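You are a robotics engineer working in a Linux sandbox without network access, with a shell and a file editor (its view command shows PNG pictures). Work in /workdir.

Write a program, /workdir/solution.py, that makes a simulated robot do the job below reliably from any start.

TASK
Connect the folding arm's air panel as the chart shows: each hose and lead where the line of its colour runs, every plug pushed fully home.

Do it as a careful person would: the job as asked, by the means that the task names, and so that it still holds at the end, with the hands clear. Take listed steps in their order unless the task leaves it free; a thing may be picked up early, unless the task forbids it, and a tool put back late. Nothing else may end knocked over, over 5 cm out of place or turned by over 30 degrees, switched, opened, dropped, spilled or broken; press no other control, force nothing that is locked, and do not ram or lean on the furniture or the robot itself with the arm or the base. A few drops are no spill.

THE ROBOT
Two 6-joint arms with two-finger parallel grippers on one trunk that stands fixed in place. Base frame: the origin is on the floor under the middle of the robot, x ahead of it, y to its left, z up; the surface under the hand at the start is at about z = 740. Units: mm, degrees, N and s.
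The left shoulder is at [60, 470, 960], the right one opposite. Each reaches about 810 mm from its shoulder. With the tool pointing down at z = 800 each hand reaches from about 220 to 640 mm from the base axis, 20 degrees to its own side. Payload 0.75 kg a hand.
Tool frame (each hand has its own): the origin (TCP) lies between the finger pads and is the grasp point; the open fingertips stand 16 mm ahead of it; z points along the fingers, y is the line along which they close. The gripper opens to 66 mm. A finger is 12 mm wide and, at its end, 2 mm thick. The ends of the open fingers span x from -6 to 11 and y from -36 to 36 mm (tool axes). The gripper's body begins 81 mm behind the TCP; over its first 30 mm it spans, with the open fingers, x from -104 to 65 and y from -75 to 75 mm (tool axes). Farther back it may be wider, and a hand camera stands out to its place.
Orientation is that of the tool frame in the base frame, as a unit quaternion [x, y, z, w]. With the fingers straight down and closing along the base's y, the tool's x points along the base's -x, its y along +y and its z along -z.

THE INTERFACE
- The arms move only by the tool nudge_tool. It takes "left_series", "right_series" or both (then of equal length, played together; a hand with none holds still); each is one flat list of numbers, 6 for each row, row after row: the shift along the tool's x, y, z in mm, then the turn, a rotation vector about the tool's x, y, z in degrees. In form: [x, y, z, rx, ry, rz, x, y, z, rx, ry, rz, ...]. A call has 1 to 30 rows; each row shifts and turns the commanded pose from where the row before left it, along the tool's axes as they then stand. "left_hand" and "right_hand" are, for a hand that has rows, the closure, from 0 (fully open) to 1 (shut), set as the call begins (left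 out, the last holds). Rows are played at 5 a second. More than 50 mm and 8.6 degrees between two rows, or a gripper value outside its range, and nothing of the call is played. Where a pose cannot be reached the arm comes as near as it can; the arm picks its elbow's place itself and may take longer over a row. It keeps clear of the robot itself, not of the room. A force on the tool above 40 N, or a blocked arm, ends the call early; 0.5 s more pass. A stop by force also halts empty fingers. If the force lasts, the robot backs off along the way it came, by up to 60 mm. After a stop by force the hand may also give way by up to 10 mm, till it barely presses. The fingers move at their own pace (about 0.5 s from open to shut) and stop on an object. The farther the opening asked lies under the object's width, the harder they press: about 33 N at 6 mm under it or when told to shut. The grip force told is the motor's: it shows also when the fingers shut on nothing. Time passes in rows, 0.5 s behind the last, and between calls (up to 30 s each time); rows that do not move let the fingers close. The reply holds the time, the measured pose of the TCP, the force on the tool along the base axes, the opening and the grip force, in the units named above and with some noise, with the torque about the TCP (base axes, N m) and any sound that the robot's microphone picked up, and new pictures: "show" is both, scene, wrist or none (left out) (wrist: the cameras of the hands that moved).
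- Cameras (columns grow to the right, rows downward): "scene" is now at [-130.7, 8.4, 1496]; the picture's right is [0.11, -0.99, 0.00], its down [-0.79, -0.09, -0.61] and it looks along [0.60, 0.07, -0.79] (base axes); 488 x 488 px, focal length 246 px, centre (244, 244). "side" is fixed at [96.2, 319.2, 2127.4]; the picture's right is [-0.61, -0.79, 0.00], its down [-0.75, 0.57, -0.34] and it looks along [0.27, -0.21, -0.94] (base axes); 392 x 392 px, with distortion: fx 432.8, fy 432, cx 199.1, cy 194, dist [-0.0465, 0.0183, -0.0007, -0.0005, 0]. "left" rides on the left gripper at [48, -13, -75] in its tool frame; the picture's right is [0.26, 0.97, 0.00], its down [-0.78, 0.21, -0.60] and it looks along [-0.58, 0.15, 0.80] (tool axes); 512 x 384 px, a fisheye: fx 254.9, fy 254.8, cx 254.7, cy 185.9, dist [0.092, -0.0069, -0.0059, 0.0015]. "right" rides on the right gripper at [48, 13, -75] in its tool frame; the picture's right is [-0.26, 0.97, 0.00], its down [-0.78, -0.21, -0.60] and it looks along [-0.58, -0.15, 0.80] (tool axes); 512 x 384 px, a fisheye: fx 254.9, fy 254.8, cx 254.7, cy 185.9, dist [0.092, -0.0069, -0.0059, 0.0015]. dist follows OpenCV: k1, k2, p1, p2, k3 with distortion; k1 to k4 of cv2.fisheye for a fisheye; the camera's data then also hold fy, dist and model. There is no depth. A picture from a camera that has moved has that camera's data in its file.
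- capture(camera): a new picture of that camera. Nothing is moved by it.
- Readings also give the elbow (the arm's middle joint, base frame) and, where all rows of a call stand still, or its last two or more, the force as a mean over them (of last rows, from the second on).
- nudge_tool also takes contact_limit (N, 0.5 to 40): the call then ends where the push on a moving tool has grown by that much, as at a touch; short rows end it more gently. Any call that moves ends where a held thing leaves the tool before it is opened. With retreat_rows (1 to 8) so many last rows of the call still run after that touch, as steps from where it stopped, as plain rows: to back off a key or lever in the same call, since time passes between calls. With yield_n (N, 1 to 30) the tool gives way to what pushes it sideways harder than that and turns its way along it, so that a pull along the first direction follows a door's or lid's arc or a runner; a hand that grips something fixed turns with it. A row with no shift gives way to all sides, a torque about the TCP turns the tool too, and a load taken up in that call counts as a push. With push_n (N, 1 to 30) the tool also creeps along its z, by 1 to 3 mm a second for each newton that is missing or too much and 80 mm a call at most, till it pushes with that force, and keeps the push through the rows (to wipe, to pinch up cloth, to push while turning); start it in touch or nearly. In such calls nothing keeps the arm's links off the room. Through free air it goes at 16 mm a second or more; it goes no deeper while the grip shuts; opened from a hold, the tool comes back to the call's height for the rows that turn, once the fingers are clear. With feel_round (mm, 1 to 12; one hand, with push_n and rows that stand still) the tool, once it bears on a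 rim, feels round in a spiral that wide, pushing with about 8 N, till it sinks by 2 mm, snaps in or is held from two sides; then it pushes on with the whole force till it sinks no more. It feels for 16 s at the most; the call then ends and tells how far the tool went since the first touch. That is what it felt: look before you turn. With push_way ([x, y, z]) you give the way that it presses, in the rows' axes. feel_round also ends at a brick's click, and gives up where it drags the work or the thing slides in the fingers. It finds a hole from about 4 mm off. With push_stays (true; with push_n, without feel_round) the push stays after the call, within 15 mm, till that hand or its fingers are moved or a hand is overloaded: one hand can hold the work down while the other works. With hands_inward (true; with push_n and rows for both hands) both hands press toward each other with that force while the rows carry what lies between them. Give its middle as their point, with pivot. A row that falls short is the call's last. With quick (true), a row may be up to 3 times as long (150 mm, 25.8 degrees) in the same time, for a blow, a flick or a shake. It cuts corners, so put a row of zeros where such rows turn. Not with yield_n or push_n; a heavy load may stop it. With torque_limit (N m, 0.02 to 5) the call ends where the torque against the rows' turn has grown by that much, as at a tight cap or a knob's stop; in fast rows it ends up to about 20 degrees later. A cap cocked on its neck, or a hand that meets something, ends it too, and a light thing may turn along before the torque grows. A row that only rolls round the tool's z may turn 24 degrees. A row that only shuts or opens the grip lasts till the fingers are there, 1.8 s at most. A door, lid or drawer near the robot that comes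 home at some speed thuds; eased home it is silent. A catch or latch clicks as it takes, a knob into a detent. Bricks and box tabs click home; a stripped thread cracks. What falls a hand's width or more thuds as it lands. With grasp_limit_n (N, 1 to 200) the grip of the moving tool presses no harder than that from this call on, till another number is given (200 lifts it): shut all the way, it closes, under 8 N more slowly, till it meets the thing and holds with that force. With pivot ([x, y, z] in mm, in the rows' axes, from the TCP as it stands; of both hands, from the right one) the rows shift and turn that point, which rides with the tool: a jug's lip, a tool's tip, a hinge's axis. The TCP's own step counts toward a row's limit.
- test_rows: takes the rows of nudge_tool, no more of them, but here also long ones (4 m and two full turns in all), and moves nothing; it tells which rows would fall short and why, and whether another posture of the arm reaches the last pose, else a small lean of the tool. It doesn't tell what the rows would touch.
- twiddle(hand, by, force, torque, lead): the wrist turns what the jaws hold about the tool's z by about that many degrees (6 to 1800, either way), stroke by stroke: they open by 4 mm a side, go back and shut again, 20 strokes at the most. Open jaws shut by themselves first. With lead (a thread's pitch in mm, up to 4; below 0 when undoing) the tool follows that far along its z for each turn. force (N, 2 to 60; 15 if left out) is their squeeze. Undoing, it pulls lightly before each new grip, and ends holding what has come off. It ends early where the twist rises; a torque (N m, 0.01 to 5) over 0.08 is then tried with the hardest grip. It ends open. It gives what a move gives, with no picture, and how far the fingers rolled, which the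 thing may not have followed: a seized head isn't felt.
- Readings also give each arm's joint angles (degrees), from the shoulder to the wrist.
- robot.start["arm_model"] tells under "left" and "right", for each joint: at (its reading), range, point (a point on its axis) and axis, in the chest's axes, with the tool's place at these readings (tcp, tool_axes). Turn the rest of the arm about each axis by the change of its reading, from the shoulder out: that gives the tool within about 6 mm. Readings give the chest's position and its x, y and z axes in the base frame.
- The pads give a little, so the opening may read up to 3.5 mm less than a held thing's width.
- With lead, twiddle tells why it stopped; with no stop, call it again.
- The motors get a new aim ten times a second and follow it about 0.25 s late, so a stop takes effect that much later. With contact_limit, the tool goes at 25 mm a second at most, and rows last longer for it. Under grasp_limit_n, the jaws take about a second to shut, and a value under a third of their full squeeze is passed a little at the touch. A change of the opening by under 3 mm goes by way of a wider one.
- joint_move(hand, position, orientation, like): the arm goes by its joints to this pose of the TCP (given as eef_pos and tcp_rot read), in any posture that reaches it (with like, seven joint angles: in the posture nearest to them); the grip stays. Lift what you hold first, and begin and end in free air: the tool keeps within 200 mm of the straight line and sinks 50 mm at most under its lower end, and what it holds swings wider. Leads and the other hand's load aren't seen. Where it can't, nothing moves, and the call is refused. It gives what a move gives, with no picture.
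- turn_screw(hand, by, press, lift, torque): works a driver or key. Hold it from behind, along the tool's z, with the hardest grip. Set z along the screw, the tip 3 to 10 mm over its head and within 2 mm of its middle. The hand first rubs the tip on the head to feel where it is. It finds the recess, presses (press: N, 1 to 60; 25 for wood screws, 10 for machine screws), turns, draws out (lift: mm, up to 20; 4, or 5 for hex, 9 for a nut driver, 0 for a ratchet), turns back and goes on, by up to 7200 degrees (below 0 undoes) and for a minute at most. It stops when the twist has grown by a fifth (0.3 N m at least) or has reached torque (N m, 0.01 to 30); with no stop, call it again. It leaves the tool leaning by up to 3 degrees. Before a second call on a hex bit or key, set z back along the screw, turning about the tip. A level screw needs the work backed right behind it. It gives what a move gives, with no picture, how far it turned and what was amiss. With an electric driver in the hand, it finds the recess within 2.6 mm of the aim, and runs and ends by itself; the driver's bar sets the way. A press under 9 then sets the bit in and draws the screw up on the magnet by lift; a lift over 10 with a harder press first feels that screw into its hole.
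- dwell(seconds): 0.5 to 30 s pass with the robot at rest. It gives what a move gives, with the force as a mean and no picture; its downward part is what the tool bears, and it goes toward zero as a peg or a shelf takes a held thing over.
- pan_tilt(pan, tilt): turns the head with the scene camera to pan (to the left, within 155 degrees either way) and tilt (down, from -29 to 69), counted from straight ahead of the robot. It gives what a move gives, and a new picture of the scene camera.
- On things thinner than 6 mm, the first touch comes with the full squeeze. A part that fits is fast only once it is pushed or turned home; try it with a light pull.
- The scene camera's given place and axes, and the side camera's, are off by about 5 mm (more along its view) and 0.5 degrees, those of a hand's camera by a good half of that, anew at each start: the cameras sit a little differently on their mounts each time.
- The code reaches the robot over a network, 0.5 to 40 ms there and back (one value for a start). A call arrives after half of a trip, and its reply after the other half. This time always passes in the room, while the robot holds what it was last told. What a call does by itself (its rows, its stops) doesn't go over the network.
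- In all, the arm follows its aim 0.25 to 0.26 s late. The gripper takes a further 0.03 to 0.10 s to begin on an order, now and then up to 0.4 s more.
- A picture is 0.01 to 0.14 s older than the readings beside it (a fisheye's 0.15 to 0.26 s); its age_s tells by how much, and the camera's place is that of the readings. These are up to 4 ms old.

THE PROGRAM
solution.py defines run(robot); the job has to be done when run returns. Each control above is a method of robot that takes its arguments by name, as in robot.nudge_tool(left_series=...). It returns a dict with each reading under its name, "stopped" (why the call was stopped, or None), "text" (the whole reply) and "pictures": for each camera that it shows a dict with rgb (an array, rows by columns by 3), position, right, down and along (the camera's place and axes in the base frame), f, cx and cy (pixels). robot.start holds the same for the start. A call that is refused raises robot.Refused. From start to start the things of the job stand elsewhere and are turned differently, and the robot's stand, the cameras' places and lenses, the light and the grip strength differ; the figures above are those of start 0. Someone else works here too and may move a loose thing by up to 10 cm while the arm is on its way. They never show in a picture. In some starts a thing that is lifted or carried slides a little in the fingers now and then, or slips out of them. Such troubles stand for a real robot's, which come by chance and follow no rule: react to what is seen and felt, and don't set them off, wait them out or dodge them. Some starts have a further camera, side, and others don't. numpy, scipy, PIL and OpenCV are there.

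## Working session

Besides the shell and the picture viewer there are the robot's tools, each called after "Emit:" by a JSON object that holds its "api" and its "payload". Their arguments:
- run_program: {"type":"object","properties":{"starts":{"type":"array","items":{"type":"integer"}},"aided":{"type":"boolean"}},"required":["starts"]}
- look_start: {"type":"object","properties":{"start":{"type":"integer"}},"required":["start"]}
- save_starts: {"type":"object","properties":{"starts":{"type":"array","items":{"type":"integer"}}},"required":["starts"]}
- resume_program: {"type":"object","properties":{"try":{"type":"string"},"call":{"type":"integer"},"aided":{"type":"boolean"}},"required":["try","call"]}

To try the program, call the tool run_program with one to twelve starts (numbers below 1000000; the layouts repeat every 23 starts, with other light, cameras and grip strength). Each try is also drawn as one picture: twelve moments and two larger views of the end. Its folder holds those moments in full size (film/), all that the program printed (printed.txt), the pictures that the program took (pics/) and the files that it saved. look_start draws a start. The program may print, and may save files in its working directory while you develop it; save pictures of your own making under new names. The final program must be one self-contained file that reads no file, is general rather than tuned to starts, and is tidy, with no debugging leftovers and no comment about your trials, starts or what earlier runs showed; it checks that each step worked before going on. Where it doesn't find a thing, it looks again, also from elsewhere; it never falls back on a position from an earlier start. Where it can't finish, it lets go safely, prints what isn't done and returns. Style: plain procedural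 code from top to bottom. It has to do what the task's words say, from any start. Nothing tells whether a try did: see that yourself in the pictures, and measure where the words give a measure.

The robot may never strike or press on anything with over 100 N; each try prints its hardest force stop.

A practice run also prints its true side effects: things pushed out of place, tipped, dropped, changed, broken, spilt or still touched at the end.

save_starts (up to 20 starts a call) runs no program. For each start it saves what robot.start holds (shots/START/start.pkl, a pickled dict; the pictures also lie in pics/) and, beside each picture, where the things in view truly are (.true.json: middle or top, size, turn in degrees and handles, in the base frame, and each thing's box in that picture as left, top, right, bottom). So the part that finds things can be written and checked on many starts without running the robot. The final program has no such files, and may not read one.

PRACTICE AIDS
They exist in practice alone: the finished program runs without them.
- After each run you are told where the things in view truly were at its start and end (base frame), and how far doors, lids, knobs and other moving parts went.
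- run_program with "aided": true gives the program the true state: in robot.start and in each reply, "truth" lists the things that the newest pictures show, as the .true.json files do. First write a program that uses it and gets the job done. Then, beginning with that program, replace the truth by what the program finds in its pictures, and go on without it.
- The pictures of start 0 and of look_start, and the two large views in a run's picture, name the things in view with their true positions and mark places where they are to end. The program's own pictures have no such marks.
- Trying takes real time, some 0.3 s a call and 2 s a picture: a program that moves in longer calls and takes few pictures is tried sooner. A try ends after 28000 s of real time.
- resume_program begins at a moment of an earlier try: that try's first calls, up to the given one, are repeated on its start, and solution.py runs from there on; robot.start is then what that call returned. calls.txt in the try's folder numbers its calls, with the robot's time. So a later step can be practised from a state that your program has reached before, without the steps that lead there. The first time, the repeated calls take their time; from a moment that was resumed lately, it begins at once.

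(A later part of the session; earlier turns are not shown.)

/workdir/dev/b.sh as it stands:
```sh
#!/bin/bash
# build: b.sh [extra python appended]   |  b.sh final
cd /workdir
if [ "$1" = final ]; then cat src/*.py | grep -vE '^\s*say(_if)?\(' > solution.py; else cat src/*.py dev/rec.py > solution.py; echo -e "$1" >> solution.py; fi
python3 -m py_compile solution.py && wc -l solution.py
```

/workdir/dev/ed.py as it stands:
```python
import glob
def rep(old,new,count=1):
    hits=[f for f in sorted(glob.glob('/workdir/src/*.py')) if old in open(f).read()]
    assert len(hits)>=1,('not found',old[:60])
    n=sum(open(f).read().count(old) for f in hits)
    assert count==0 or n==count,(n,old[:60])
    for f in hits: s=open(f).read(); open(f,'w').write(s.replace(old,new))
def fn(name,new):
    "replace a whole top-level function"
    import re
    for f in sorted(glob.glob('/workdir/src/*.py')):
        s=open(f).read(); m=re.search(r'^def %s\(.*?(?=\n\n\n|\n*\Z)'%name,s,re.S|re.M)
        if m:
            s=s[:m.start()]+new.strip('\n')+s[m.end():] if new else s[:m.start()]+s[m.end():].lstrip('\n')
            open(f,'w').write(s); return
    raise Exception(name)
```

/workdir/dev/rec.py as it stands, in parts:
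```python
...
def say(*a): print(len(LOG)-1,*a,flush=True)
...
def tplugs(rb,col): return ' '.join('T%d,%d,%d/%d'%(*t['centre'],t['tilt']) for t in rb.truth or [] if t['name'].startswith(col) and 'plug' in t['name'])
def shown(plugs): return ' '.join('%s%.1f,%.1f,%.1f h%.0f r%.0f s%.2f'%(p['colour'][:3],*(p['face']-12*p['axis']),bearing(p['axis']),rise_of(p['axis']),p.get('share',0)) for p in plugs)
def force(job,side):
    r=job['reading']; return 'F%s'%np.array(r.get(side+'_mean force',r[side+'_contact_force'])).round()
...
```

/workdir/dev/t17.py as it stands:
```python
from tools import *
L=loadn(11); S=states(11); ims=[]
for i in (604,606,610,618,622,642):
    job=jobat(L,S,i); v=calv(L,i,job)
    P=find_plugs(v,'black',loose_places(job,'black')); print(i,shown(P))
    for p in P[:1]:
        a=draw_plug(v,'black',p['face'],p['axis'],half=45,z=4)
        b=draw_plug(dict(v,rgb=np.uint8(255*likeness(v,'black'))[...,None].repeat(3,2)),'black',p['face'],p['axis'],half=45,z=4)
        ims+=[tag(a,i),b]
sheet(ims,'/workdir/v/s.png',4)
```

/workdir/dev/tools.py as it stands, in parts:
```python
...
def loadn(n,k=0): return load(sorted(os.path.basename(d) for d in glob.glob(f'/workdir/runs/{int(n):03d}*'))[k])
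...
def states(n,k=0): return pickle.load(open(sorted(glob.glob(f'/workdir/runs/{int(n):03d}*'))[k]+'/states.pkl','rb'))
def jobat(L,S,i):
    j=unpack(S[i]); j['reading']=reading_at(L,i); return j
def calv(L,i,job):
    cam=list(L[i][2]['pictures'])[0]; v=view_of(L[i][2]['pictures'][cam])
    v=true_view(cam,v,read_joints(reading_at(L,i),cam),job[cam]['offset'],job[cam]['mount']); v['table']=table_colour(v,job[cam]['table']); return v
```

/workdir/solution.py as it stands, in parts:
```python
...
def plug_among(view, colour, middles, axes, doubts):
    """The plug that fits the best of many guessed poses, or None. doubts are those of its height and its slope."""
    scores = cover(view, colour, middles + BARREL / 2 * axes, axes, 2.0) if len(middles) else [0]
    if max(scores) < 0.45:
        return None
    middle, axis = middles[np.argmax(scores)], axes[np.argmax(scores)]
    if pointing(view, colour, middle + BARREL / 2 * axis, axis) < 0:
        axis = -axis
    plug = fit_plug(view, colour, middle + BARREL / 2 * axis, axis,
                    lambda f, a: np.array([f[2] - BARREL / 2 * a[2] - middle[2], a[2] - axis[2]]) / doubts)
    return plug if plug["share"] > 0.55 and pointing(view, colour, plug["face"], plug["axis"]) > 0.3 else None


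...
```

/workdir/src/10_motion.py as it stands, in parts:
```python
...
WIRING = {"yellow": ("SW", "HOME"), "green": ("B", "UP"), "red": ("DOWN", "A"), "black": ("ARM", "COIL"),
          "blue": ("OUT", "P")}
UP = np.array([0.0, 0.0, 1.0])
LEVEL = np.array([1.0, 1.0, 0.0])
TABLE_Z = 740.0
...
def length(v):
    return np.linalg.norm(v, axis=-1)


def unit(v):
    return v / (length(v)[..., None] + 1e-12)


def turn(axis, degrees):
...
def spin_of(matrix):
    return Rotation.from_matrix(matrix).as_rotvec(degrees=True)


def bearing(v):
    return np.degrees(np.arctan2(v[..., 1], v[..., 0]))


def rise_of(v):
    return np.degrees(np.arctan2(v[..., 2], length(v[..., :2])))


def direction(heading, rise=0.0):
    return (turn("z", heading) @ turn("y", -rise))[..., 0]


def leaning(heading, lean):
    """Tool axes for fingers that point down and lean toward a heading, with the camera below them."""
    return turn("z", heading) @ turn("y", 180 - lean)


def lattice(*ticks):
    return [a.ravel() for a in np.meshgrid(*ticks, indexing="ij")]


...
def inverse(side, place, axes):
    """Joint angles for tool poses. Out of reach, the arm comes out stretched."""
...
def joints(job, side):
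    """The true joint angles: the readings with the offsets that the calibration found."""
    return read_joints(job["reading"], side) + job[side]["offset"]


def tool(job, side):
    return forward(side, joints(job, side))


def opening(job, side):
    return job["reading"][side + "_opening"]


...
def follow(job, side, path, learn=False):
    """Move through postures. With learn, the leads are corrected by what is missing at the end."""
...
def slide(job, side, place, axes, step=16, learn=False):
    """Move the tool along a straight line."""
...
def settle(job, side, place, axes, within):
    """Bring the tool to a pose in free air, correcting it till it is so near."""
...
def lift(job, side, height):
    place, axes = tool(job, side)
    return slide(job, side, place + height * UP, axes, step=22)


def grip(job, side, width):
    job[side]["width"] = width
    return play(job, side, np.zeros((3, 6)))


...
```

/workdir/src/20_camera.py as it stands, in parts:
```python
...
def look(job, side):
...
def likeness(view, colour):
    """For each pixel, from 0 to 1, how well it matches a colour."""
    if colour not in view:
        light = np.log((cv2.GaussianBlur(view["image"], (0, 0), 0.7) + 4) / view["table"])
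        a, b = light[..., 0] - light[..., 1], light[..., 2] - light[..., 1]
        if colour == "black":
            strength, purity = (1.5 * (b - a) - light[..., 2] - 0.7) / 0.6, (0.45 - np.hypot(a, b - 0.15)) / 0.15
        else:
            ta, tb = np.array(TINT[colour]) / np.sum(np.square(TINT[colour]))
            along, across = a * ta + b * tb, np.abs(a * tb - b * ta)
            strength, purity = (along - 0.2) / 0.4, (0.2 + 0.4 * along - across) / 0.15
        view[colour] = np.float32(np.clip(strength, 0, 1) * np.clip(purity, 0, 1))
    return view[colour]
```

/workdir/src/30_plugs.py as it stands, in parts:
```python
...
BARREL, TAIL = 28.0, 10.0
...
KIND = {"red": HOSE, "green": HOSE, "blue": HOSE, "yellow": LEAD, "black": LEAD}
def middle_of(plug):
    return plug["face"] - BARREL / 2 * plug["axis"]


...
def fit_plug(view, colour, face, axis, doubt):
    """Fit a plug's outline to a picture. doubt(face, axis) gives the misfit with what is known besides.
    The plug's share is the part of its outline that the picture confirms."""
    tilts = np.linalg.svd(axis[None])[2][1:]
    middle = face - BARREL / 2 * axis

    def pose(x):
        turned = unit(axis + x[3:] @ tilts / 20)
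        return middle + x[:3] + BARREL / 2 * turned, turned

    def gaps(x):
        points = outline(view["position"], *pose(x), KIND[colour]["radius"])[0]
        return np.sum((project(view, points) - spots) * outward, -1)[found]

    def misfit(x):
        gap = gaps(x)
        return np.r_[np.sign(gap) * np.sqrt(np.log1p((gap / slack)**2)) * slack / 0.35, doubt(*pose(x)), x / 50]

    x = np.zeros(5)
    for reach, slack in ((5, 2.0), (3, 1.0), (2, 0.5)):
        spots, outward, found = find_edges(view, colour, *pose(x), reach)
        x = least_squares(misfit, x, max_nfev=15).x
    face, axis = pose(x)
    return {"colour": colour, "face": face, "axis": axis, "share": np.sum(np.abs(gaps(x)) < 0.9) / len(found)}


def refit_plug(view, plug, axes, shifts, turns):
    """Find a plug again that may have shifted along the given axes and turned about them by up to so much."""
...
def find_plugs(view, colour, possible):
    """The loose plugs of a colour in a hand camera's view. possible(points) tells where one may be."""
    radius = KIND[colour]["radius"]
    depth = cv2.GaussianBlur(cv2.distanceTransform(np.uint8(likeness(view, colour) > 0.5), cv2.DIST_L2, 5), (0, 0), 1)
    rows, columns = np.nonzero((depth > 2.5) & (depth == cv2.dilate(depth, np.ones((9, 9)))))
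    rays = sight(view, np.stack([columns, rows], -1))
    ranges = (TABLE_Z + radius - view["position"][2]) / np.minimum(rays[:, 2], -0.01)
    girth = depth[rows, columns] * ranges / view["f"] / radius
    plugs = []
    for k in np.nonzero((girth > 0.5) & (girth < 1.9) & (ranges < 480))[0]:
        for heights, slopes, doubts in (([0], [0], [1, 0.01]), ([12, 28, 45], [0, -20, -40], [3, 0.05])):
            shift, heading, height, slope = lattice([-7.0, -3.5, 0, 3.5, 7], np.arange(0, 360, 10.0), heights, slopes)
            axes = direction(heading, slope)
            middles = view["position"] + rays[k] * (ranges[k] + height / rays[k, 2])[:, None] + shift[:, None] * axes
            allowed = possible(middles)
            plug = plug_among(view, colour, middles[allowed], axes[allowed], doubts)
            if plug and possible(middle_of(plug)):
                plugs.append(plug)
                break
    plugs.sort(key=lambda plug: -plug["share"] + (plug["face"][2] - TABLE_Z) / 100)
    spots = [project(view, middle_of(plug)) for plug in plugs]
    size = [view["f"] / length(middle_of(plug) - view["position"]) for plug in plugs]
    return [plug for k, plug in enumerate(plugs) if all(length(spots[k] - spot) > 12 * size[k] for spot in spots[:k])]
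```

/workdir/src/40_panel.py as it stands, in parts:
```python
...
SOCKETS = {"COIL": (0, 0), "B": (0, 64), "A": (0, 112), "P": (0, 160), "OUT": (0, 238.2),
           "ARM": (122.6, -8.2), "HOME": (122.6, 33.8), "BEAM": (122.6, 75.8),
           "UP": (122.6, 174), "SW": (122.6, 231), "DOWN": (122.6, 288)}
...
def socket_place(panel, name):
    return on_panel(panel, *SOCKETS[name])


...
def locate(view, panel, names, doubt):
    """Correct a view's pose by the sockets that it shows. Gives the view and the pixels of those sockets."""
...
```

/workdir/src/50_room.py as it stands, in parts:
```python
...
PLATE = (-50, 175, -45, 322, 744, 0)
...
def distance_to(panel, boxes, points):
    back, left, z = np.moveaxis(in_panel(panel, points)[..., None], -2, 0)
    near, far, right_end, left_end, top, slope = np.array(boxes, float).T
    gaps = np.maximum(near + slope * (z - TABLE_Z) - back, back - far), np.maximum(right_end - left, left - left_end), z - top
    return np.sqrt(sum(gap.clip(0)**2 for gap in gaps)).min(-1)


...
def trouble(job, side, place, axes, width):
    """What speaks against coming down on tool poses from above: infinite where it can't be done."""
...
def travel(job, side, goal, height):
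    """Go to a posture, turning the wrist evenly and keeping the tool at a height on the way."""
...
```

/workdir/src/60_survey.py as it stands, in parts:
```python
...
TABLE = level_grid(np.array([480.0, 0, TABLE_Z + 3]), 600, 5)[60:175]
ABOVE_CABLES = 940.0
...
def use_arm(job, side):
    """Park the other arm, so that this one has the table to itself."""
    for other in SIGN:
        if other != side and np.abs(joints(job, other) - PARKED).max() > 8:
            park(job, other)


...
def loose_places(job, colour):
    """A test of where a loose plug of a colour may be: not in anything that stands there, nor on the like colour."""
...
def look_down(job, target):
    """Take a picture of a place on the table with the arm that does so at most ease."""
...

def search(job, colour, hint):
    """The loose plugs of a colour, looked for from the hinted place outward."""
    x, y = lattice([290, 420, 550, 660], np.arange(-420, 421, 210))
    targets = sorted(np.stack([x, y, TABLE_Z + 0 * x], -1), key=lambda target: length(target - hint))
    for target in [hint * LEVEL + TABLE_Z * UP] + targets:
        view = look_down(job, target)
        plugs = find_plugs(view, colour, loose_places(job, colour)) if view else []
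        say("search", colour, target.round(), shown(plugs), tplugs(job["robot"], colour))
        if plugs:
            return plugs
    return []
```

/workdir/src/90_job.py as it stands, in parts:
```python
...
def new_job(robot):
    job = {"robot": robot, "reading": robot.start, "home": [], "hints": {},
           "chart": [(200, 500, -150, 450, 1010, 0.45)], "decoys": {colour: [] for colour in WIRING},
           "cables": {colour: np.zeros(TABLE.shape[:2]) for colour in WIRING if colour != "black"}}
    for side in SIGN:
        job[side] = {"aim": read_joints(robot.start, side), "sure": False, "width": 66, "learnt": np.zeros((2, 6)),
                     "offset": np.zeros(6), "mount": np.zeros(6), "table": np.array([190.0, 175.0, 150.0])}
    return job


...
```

View /workdir/v/s2.png

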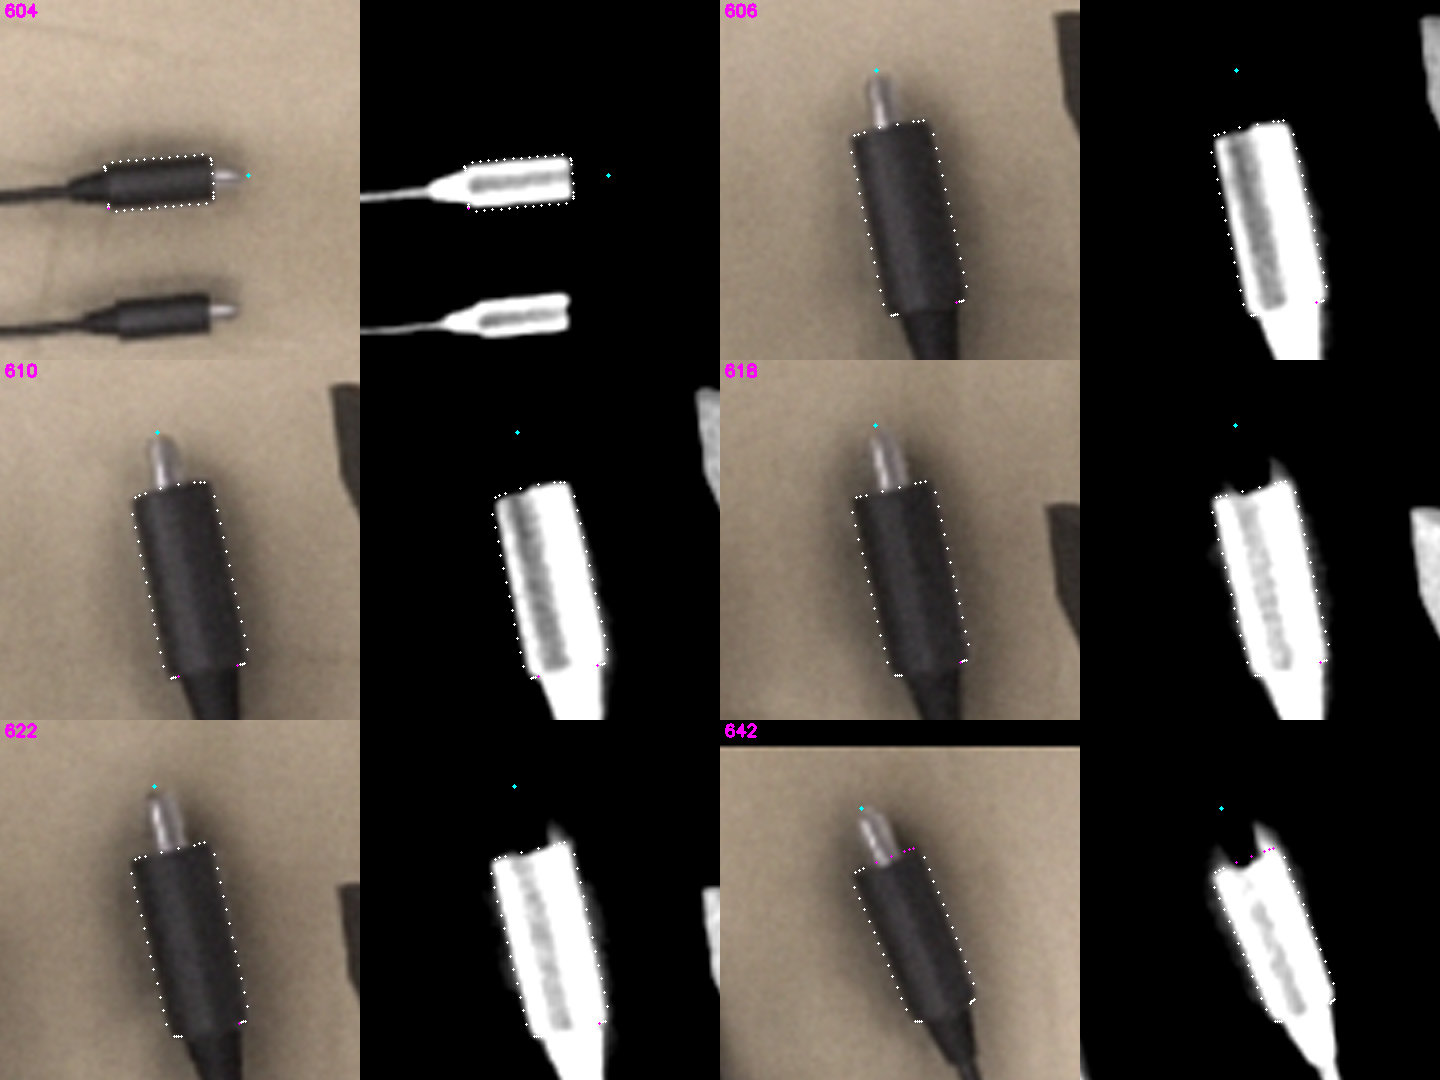

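```bash
cd /workdir/dev; python3 - <<'E'
from ed import *
rep('''(1.5 * (b - a) - light[..., 2] - 0.7) / 0.6,''','''(1.5 * (b - a) - light[..., 2] - 0.65) / 0.55,''')
rep('likeness(view, colour) > 0.5), cv2.DIST_L2','likeness(view, colour) > 0.42), cv2.DIST_L2')
rep('((5, 2.0), (3, 1.0), (2, 0.5))','((5, 2.0), (4, 1.5), (3, 1.0), (2, 0.5))')
E
python3 t17.py
cat > ../src/70_plan.py <<'E'


# ---------------------------------------------------------------- planning
# A grip is (about, bank, lean): the fingers lean toward the pin (about 0) or the cable (about 180) with the camera
# on top, and are banked about the plug's axis. Only a plug held at a good lean toward its pin can be plugged in.

HOVER, GAP = 70.0, 8.0
BANKS = (0, 12, -12, 22, -22)
PLUGGING_GRIPS = [(0, bank, lean) for bank in BANKS for lean in (45, 39)]
MOVING_GRIPS = [(about, bank, lean) for about in (0, 180) for bank in BANKS for lean in (35, 20, 5, -10)]


def grip_pose(plug, style):
    """The tool's pose for a grip. The more it leans, the farther back it is, so that the face stands out."""
    about, bank, lean = style
    axis = plug["axis"]
    axes = (turn("z", bearing(axis)) @ turn("y", -rise_of(axis)) @ turn("x", bank)
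            @ leaning(about, lean) @ turn("z", 180))
    back = lean / 10 if about == 0 else 0
    return middle_of(plug) - back * axis - (16 - KIND[plug["colour"]]["radius"]) * axes[..., 2], axes


def grip_cost(job, side, plugs, style):
    """What speaks against gripping plugs, given by arrays of poses, in a style."""
    width = 2 * (KIND[plugs["colour"]]["radius"] + GAP)
    return trouble(job, side, *grip_pose(plugs, style), width) + (style[1] / 13)**2 + 1.5 * (style[2] in (39, -10))


def some(plugs, which):
    return dict(plugs, face=plugs["face"][which], axis=plugs["axis"][which])


def seen_from(place, axes, plug):
    return dict(plug, face=(plug["face"] - place) @ axes, axis=plug["axis"] @ axes)


def carried_by(place, axes, held):
    return dict(held, face=place + axes @ held["face"], axis=axes @ held["axis"])


def lies_flat(plug):
    return abs(rise_of(plug["axis"])) < 5 and middle_of(plug)[2] < TABLE_Z + KIND[plug["colour"]]["radius"] + 6


def upright_pose(held, face, heading):
    """Tool poses that stand a held plug upright with its face at a place."""
    axes = leaning(heading, np.degrees(np.arctan2(held["axis"][0], held["axis"][2])))
    return face - axes @ held["face"], axes


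def best_heading(job, side, held, socket):
    """The cost and the heading of the best way to put a held plug into a socket."""
    headings = np.arange(-180.0, 180.0, 4.0)
    place, axes = upright_pose(held, socket_place(job["panel"], socket), headings)
    cost = trouble(job, side, place, axes, 2 * KIND[held["colour"]]["radius"] + 10)
    return cost.min(), headings[cost.argmin()]


def plugging_cost(job, side, colour, style, socket):
    sample = {"colour": colour, "face": np.zeros(3), "axis": direction(0.0)}
    return best_heading(job, side, seen_from(*grip_pose(sample, style), sample), socket)[0]


def anchor_of(job, plug):
    """The place that a plug's cable ties it to: the socket of its other end, or else the cable's bight."""
    taken = [name for name in WIRING[plug["colour"]] if name in job["home"]]
    return socket_place(job["panel"], taken[0]) if taken else plug["face"] - 150 * plug["axis"]


def free_places(job, plug):
    """Poses on the table that a plug's cable lets it take, the cost of each, and how far each turns the plug
    from pointing away from its anchor."""
    colour, anchor = plug["colour"], anchor_of(job, plug)
    x, y, heading = lattice(np.arange(250, 680, 20), np.arange(-460, 461, 20), np.arange(0, 360, 15))
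    middles, axes = np.stack([x, y, TABLE_Z + KIND[colour]["radius"] + 0 * x], -1), direction(heading)
    away = (middles - anchor) * LEVEL
    turned = np.degrees(np.arccos(np.clip(np.sum(unit(away) * axes, -1), -1, 1)))
    cable = length(away) + turned / 2 - np.clip(length((middle_of(plug) - anchor) * LEVEL), 170, 210)
    fit = np.nonzero(cable < 90)[0]
    room = np.min([distance_to(job["panel"], [PLATE] + job["chart"], middles[fit] + k * axes[fit])
                   for k in (-45, 0, 25)], axis=0)
    fit, room = fit[room > 15], room[room > 15]
    others = sum(marks for name, marks in job["cables"].items() if name != colour)
    crowd = ndimage.gaussian_filter(np.float32(others), 4)[tuple(np.int32((middles[fit] - TABLE[0, 0])[:, :2].T / 5))]
    cost = (4 * np.exp(-(room - 15) / 15) + np.exp(cable[fit] / 35) + 60 * crowd
            + length(middles[fit] - middle_of(plug)) / 120)
    return some({"colour": colour, "face": middles + BARREL / 2 * axes, "axis": axes}, fit), cost, turned[fit]


def plan_for(job, plug, socket):
    """The cheapest plan for a plug: the arm and its grip, and if that won't do for the socket, a place where the
    same hand leans over to a grip that will, or where the plug is left for another try."""
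    colour = plug["colour"]
    endings = {(side, style): plugging_cost(job, side, colour, style, socket)
               for side in SIGN for style in PLUGGING_GRIPS[:2]}
    plans = [{"cost": endings[side, (0, 0, style[2])] + grip_cost(job, side, some(plug, None), style)[0],
              "side": side, "style": style} for side in SIGN for style in PLUGGING_GRIPS]
    plans = [plan for plan in plans if lies_flat(plug) and np.isfinite(plan["cost"])]
    if min((plan["cost"] for plan in plans), default=np.inf) < 8:
        return min(plans, key=lambda plan: plan["cost"])
    places, costs, turned = free_places(job, plug)
    natural = np.nonzero(turned < 20)[0]
    ways = [(side, then, costs + grip_cost(job, side, places, then) + turned / 90 + ending + 3)
            for (side, then), ending in endings.items() if np.isfinite(ending)]
    retaking = [ending + grip_cost(job, side, some(places, natural), (0, 0, lean))
                for (side, _), ending in endings.items() for lean in (20, 5)]
    ways += [(side, None, np.full(len(costs), np.inf)) for side in SIGN]
    for side, then, total in ways:
        if not then:
            total[natural] = costs[natural] + 2 * np.min(retaking, axis=0) + 16
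        best = np.argsort(total)[:300]
        for style in MOVING_GRIPS[:len(MOVING_GRIPS) // 2] if then and len(best) else MOVING_GRIPS * bool(len(best)):
            taking = grip_cost(job, side, some(plug, None), style)[0]
            if np.isfinite(taking):
                cost = taking + total[best] + grip_cost(job, side, some(places, best), (style[0], 0, style[2]))
                plans.append({"cost": cost.min(), "side": side, "style": style, "then": then,
                              "via": some(places, best[cost.argmin()])})
    return min(plans, key=lambda plan: plan["cost"], default={"cost": np.inf})
E
cat > ../src/80_handle.py <<'E'


# ---------------------------------------------------------------- handling

ABOVE_PLUGS = 870.0


def holds(job, side, colour):
    return -3.5 < opening(job, side) - 2 * KIND[colour]["radius"] < 1.5


def refit_held(job, side, view, held, doubts):
    """The pose of a plug in the fingers, as the picture shows it. doubts are those of its depth and its length."""
    place, axes = tool(job, side)
    pointer = held["axis"]
    own_axes = axes @ np.array([np.cross([0, 1, 0], pointer), [0, 1, 0], pointer]).T
    plug = refit_plug(view, carried_by(place, axes, held), own_axes, np.insert(doubts, 1, 1.2), np.array([1.5, 1, 1]))
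    found = seen_from(place, axes, plug)
    say("  held", inhand(found), doubts, found["share"])
    return dict(found, axis=held["axis"]) if found["share"] > 0.2 else held


def let_go(job, side, width):
    """Open the fingers, draw them back along their length and go up."""
    grip(job, side, width)
    place, axes = tool(job, side)
    slide(job, side, place - 30 * axes[:, 2] + 8 * UP, axes, step=10)
    lift(job, side, 50)


def close_on(job, side, plug, style):
    """Set the open fingers right about a plug that lies between them, grip it and lift it. Gives its pose in the
    hand, or None."""
    colour, lower, level = plug["colour"], 3.0, np.inf
    for last in (False, False, False, True):
        plug = refit_plug(look(job, side), plug, np.eye(3), np.array([7, 7, 3]), np.array([1, 1, 12]))
        (place, axes), here = grip_pose(plug, style), tool(job, side)[0]
        off = (place - here) @ turn("z", bearing(plug["axis"]))
        say(" close", shown([plug]), "off", off, "z %.1f" % here[2], force(job, side))
        beside, high = abs(off[0]) > 2.5 or abs(off[1]) > 5, off[2] < -2 and here[2] < level - 1
        if plug["share"] < 0.3 or last or not (beside or high):
            break
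        if beside:
            slide(job, side, place + 7 * UP, axes, learn=True)
        lower, level = (lower, level) if beside else (lower + 3, here[2])
        slide(job, side, place - lower * UP, axes, step=6)
    if plug["share"] < 0.3 or abs(off[0]) > 5 or abs(off[1]) > 6:
        let_go(job, side, job[side]["width"] + 8)
        return None
    held = seen_from(*tool(job, side), plug)
    held.update(face=held["face"] * [1, 0, 1], axis=unit(held["axis"] * [1, 0, 1]))
    stop = grip(job, side, 0)
    say(" grip", opening(job, side), inhand(held), force(job, side))
    if stop or not holds(job, side, colour):
        let_go(job, side, 2 * (KIND[colour]["radius"] + GAP))
        return None
    lift(job, side, HOVER)
    return refit_held(job, side, look(job, side), held, [1.5, 7]) if holds(job, side, colour) else None


def pick(job, side, plug, style):
    """Grip a lying plug and lift it. Gives its pose in the hand, or None."""
    colour = plug["colour"]
    use_arm(job, side)
    place, axes = grip_pose(plug, style)
    above = unit(UP - axes[2, 1] * axes[:, 1])
    job[side]["width"] = 56
    travel(job, side, inverse(side, place + HOVER * above, axes), ABOVE_CABLES - 40)
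    possible = loose_places(job, colour)
    near = find_plugs(look(job, side), colour, lambda p: possible(p) & (length(p - middle_of(plug)) < 25))
    say(" near", shown(near))
    if not near or not np.isfinite(grip_cost(job, side, some(near[0], None), style)[0]):
        return None
    job[side]["width"] = 2 * (KIND[colour]["radius"] + GAP)
    place, axes = grip_pose(near[0], style)
    settle(job, side, place + 22 * above, axes, 2.5)
    plug = refit_plug(look(job, side), near[0], np.eye(3), np.array([6, 6, 4]), np.array([1, 1, 12]))
    say(" over", shown([plug]))
    if plug["share"] < 0.35:
        lift(job, side, HOVER)
        return None
    place, axes = grip_pose(plug, style)
    slide(job, side, place - 3 * above, axes, step=8)
    return close_on(job, side, plug, style)


def set_down(job, side, held, there, style):
    """Bring a held plug down on the table. Tells whether it is still held."""
    axes = grip_pose(there, (style[0], 0, style[2]))[1]
    place = middle_of(there) - axes @ middle_of(held)
    travel(job, side, inverse(side, place + HOVER * UP, axes), ABOVE_PLUGS - 20)
    if holds(job, side, held["colour"]):
        slide(job, side, place + 15 * UP, axes, learn=True)
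        slide(job, side, place - 3 * UP, axes, step=8)
    say(" set down", tool(job, side)[0] - place, force(job, side), tplugs(job["robot"], held["colour"]))
    return holds(job, side, held["colour"])


def lean_over(job, side, held, style):
    """Loosen the fingers about a plug on the table, lean them over and grip it anew."""
    colour = held["colour"]
    plug = carried_by(*tool(job, side), held)
    plug = dict(plug, face=plug["face"] * LEVEL + (TABLE_Z + KIND[colour]["radius"]) * UP, axis=unit(plug["axis"] * LEVEL))
    grip(job, side, 2 * KIND[colour]["radius"] + 4)
    place, axes = grip_pose(plug, style)
    slide(job, side, place - 2 * UP, axes)
    return close_on(job, side, plug, style)


def socket_as_seen(job, view, socket):
    """Where a socket lies for the arm that took a picture, whatever error that arm has left. None if it isn't seen."""
    free = [name for name in SOCKETS if name not in job["home"]]
    better, rings = locate(view, job["panel"], free, (3, 3, 1.5, 0.7, 0.7, 0.7))
    place = view["position"] + view["axes"] @ better["axes"].T @ (socket_place(job["panel"], socket) - better["position"])
    say("  socket", place - socket_place(job["panel"], socket), len(rings), socket in rings)
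    return place, socket in rings


def face_off(job, side, held, target):
    return carried_by(*tool(job, side), held)["face"] - target


def press(job, side, place, axes, most):
    """Press straight down from a pose, step by step, till the plug snaps in or the force is there."""
    for depth in (12, 22, 32, 42, 52, 62):
        stop = follow(job, side, [inverse(side, place - depth * UP, axes)])
        say("  press", depth, tool(job, side)[0] - place, spin_of(tool(job, side)[1] @ axes.T), force(job, side))
        if stop or "snap" in job["heard"] or job["reading"][side + "_contact_force"][2] > most:
            break
    follow(job, side, [joints(job, side)])


def dab(job, side, held, target, heading):
    """Lower an upright plug on to a socket, correcting the way in steps, and bear down lightly."""
    place, axes = upright_pose(held, target + KIND[held["colour"]]["pin"] * UP, heading)
    for height in (11, 7, 3):
        slide(job, side, place + height * UP, axes, learn=True)
    say("  dab", tool(job, side)[0] - place, tplugs(job["robot"], held["colour"]))
    slide(job, side, place - 9 * UP, axes, step=4)
    say("  dabbed", tool(job, side)[0] - place, force(job, side), tplugs(job["robot"], held["colour"]))


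def seat(job, side, held, target, heading):
    """Push home a plug whose pin has entered its socket, gripping it higher if need be. Tells whether it is home."""
    for _ in range(3):
        press(job, side, *upright_pose(held, target + face_off(job, side, held, target) * LEVEL, heading), 26)
        place, axes = tool(job, side)
        held = dict(held, face=held["face"] - (face_off(job, side, held, target) * LEVEL) @ axes)
        held = refit_held(job, side, look(job, side), held, [0.5, 7])
        proud = face_off(job, side, held, target)[2]
        say("  proud %.1f" % proud, job["heard"], force(job, side), tplugs(job["robot"], held["colour"]))
        if "snap" in job["heard"] or proud < 0.7:
            return True
        grip(job, side, 2 * KIND[held["colour"]]["radius"] + 5)
        lift(job, side, 4)
        grip(job, side, 0)
        held = dict(held, face=held["face"] + (place - tool(job, side)[0]) @ axes)
    return False


def plug_in(job, side, held, socket):
    """Carry a held plug to a socket and push it home. Tells whether it is home; if not, it may still be held."""
    colour = held["colour"]
    pin = KIND[colour]["pin"]
    cost, heading = best_heading(job, side, held, socket)
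    say(" plug in", socket, side, "cost %.1f" % cost, heading)
    if not np.isfinite(cost):
        return False
    target = socket_place(job["panel"], socket)
    travel(job, side, inverse(side, *upright_pose(held, target + (pin + 42) * UP, heading)), ABOVE_PLUGS)
    if holds(job, side, colour):
        view = look(job, side)
        held, target = refit_held(job, side, view, held, [1.5, 7]), socket_as_seen(job, view, socket)[0]
        slide(job, side, *upright_pose(held, target + (pin + 15) * UP, heading), learn=True)
        view = look(job, side)
        held, target = refit_held(job, side, view, held, [1.5, 7]), socket_as_seen(job, view, socket)[0]
    job["heard"] = ""
    for _ in range(6):
        if not holds(job, side, colour):
            return False
        dab(job, side, held, target, heading)
        off = face_off(job, side, held, target)
        if off[2] < pin - 3.5 and length(off[:2]) < 5:
            home = seat(job, side, held, target, heading)
            let_go(job, side, 2 * KIND[colour]["radius"] + 12)
            return home
        view = look(job, side)
        seen, there = socket_as_seen(job, view, socket)
        target = seen if there else target
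        touching = dict(held, face=held["face"] + ((pin - 0.3 - face_off(job, side, held, target)[2]) * UP) @ tool(job, side)[1])
        held = refit_held(job, side, view, touching, [5, 0.5])
        say("  touched", face_off(job, side, held, target))
        lift(job, side, 14)
    lift(job, side, 40)
    return False
E
python3 - <<'E'
from ed import *
fn('search','''
def search(job, colour, hint):
    """Look for the loose plugs of a colour from the hinted place outward, and give those of each view."""
    x, y = lattice([290, 420, 550, 660], np.arange(-420, 421, 210))
    targets = sorted(np.stack([x, y, TABLE_Z + 0 * x], -1), key=lambda target: length(target - hint))
    for target in [hint * LEVEL + TABLE_Z * UP] + targets:
        view = look_down(job, target)
        plugs = find_plugs(view, colour, loose_places(job, colour)) if view else []
        say("search", colour, target.round(), shown(plugs), tplugs(job["robot"], colour))
        yield plugs
''')
fn('connect','''
def next_move(job, colour, failures):
    """The loose plug to take next, its socket and the plan for it, or None."""
    free = [name for name in WIRING[colour] if name not in job["home"]]
    for plugs in search(job, colour, job["hints"].get(colour, socket_place(job["panel"], WIRING[colour][0]))):
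        moves = []
        for plug in plugs:
            failed = sum(length(middle_of(plug) - place) < 15 for place in failures)
            socket = min(free, key=lambda name: length(socket_place(job["panel"], name) - plug["face"]))
            plan = plan_for(job, plug, socket)
            if failed < 2 and np.isfinite(plan["cost"]):
                moves.append(dict(plan, plug=plug, socket=socket, cost=plan["cost"] + 8 * failed))
        if moves:
            return min(moves, key=lambda move: move["cost"])
    return None


def make_move(job, move):
    """Take a plug and bring it on as planned. Tells whether the plug was taken."""
    side, plug, style, socket = (move[key] for key in ("side", "plug", "style", "socket"))
    colour = plug["colour"]
    job["hints"][colour] = middle_of(plug)
    held = pick(job, side, plug, style)
    if held is None:
        return False
    if "via" in move:
        plug = move["via"]
        job["hints"][colour] = middle_of(plug)
        if not set_down(job, side, held, plug, style) or not move["then"]:
            let_go(job, side, 40)
            return True
        style = move["then"]
        held = lean_over(job, side, held, style)
    if held and plug_in(job, side, held, socket):
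        job["home"].append(socket)
        anchor = socket_place(job["panel"], socket)
        job["hints"][colour] = anchor + 170 * unit((middle_of(move["plug"]) - anchor) * LEVEL)
    elif held and holds(job, side, colour):
        set_down(job, side, held, plug, style)
        let_go(job, side, 40)
    return True


def connect(job, colour):
    """Plug in both ends of one cable."""
    failures = []
    for _ in range(8):
        move = None if set(WIRING[colour]) <= set(job["home"]) else next_move(job, colour, failures)
        if move is None:
            return
        say("PLAN", colour, move["socket"], "%.1f" % move["cost"], move["side"], move["style"], "via" in move and (shown([move["via"]]), move["then"]), "t", job["reading"]["t"])
        if not make_move(job, move):
            failures.append(middle_of(move["plug"]))
''')
rep('''"hints": {},''','''"hints": {}, "heard": "",''')
rep(''' "decoys": {colour: [] for colour in WIRING},''','')
E
cat >> rec.py <<'E'
def inhand(h):
    p=unit(h['axis']*[1,0,1]); return 'along %.1f perp %.1f y %.1f a %.1f'%(h['face']@p,h['face']@np.cross([0,1,0],p),h['face'][1],np.degrees(np.arctan2(p[0],p[2])))
E
cat > t12.py <<'E'
from tools import *
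import time
L=loadn(11); S=states(11)
for i,col,sock in ((47,'yellow','SW'),(68,'yellow','HOME'),(165,'green','UP'),(219,'green','UP'),(392,'red','DOWN'),(441,'red','A'),(494,'red','A'),(604,'black','ARM'),(689,'blue','P')):
    job=jobat(L,S,i); v=calv(L,i,job)
    for p in find_plugs(v,col,loose_places(job,col)):
        t=time.time(); m=plan_for(job,p,sock)
        print(i,shown([p]),sock,'%.1f'%m['cost'],m.get('side'),m.get('style'),'via' in m and (shown([m['via']]),m['then']),'%.1fs'%(time.time()-t))
E
python3 t12.py
```

```text
604 bla586.2,-195.5,747.9 h107 r-0 s1.00 bla632.2,-182.1,747.4 h107 r-0 s0.97
606 bla588.3,-192.5,747.9 h107 r-0 s0.72 bla589.6,-112.7,783.3 h15 r-17 s0.57 bla480.6,-114.3,797.3 h-50 r40 s0.60
610 bla588.2,-192.8,748.2 h106 r-1 s0.62
618 bla634.3,-179.6,745.8 h107 r0 s0.88
622 bla634.5,-179.7,746.0 h107 r0 s0.75
642 bla636.2,-179.1,745.5 h107 r0 s0.80 bla589.0,-192.5,746.4 h106 r-0 s0.78
47 yel588.6,342.9,745.4 h-55 r0 s0.75 SW 2.5 left (0, 0, 45) False 0.0s
47 yel631.0,369.2,745.4 h-56 r0 s0.70 SW 2.8 left (0, 0, 45) False 0.0s
68 yel707.1,345.5,746.0 h-1 r0 s0.80 HOME 7.9 left (0, 12, 45) False 0.0s
165 gre346.7,-106.1,748.2 h-165 r0 s0.90 UP 14.5 left (0, 22, 5) ('gre329.5,-1.9,747.5 h-105 r0 s0.00', (0, 0, 45)) 0.1s
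219 gre282.6,-24.4,748.4 h-178 r0 s0.93 UP 9.5 left (0, 0, 5) ('gre329.5,18.1,747.5 h-105 r0 s0.00', (0, 0, 45)) 0.1s
392 red562.9,327.5,747.1 h127 r0 s0.75 DOWN 12.1 left (0, 0, 5) ('red611.9,360.5,747.5 h15 r0 s0.00', (0, 0, 45)) 0.1s
441 red516.7,307.5,746.6 h107 r0 s0.85 A 10.0 left (0, 0, 5) ('red531.7,381.0,747.5 h30 r0 s0.00', (0, 0, 45)) 0.1s
494 red506.6,400.8,748.7 h85 r-0 s1.00 A 8.4 left (0, 0, 5) ('red531.7,381.0,747.5 h30 r0 s0.00', (0, 0, 45)) 0.2s
604 bla586.2,-195.5,747.9 h107 r-0 s1.00 ARM 6.0 right (0, -12, 45) False 0.0s
604 bla632.2,-182.1,747.4 h107 r-0 s0.97 ARM 14.1 right (0, -22, 20) ('bla590.5,-258.1,746.5 h75 r0 s0.00', (0, 0, 45)) 0.1s
689 blu332.7,292.8,745.9 h-178 r-1 s0.68 P 3.1 left (0, 12, 45) False 0.0s
```

```bash
cd /workdir/dev; python3 - <<'E'
from ed import *
rep('''    return plug if plug["share"] > 0.55 and''','''    return plug if plug["share"] > 0.5 + doubts[0] / 20 and''')
E
./b.sh; python3 -m pyflakes ../solution.py 2>/dev/null | head
```

```text
1294 solution.py
```

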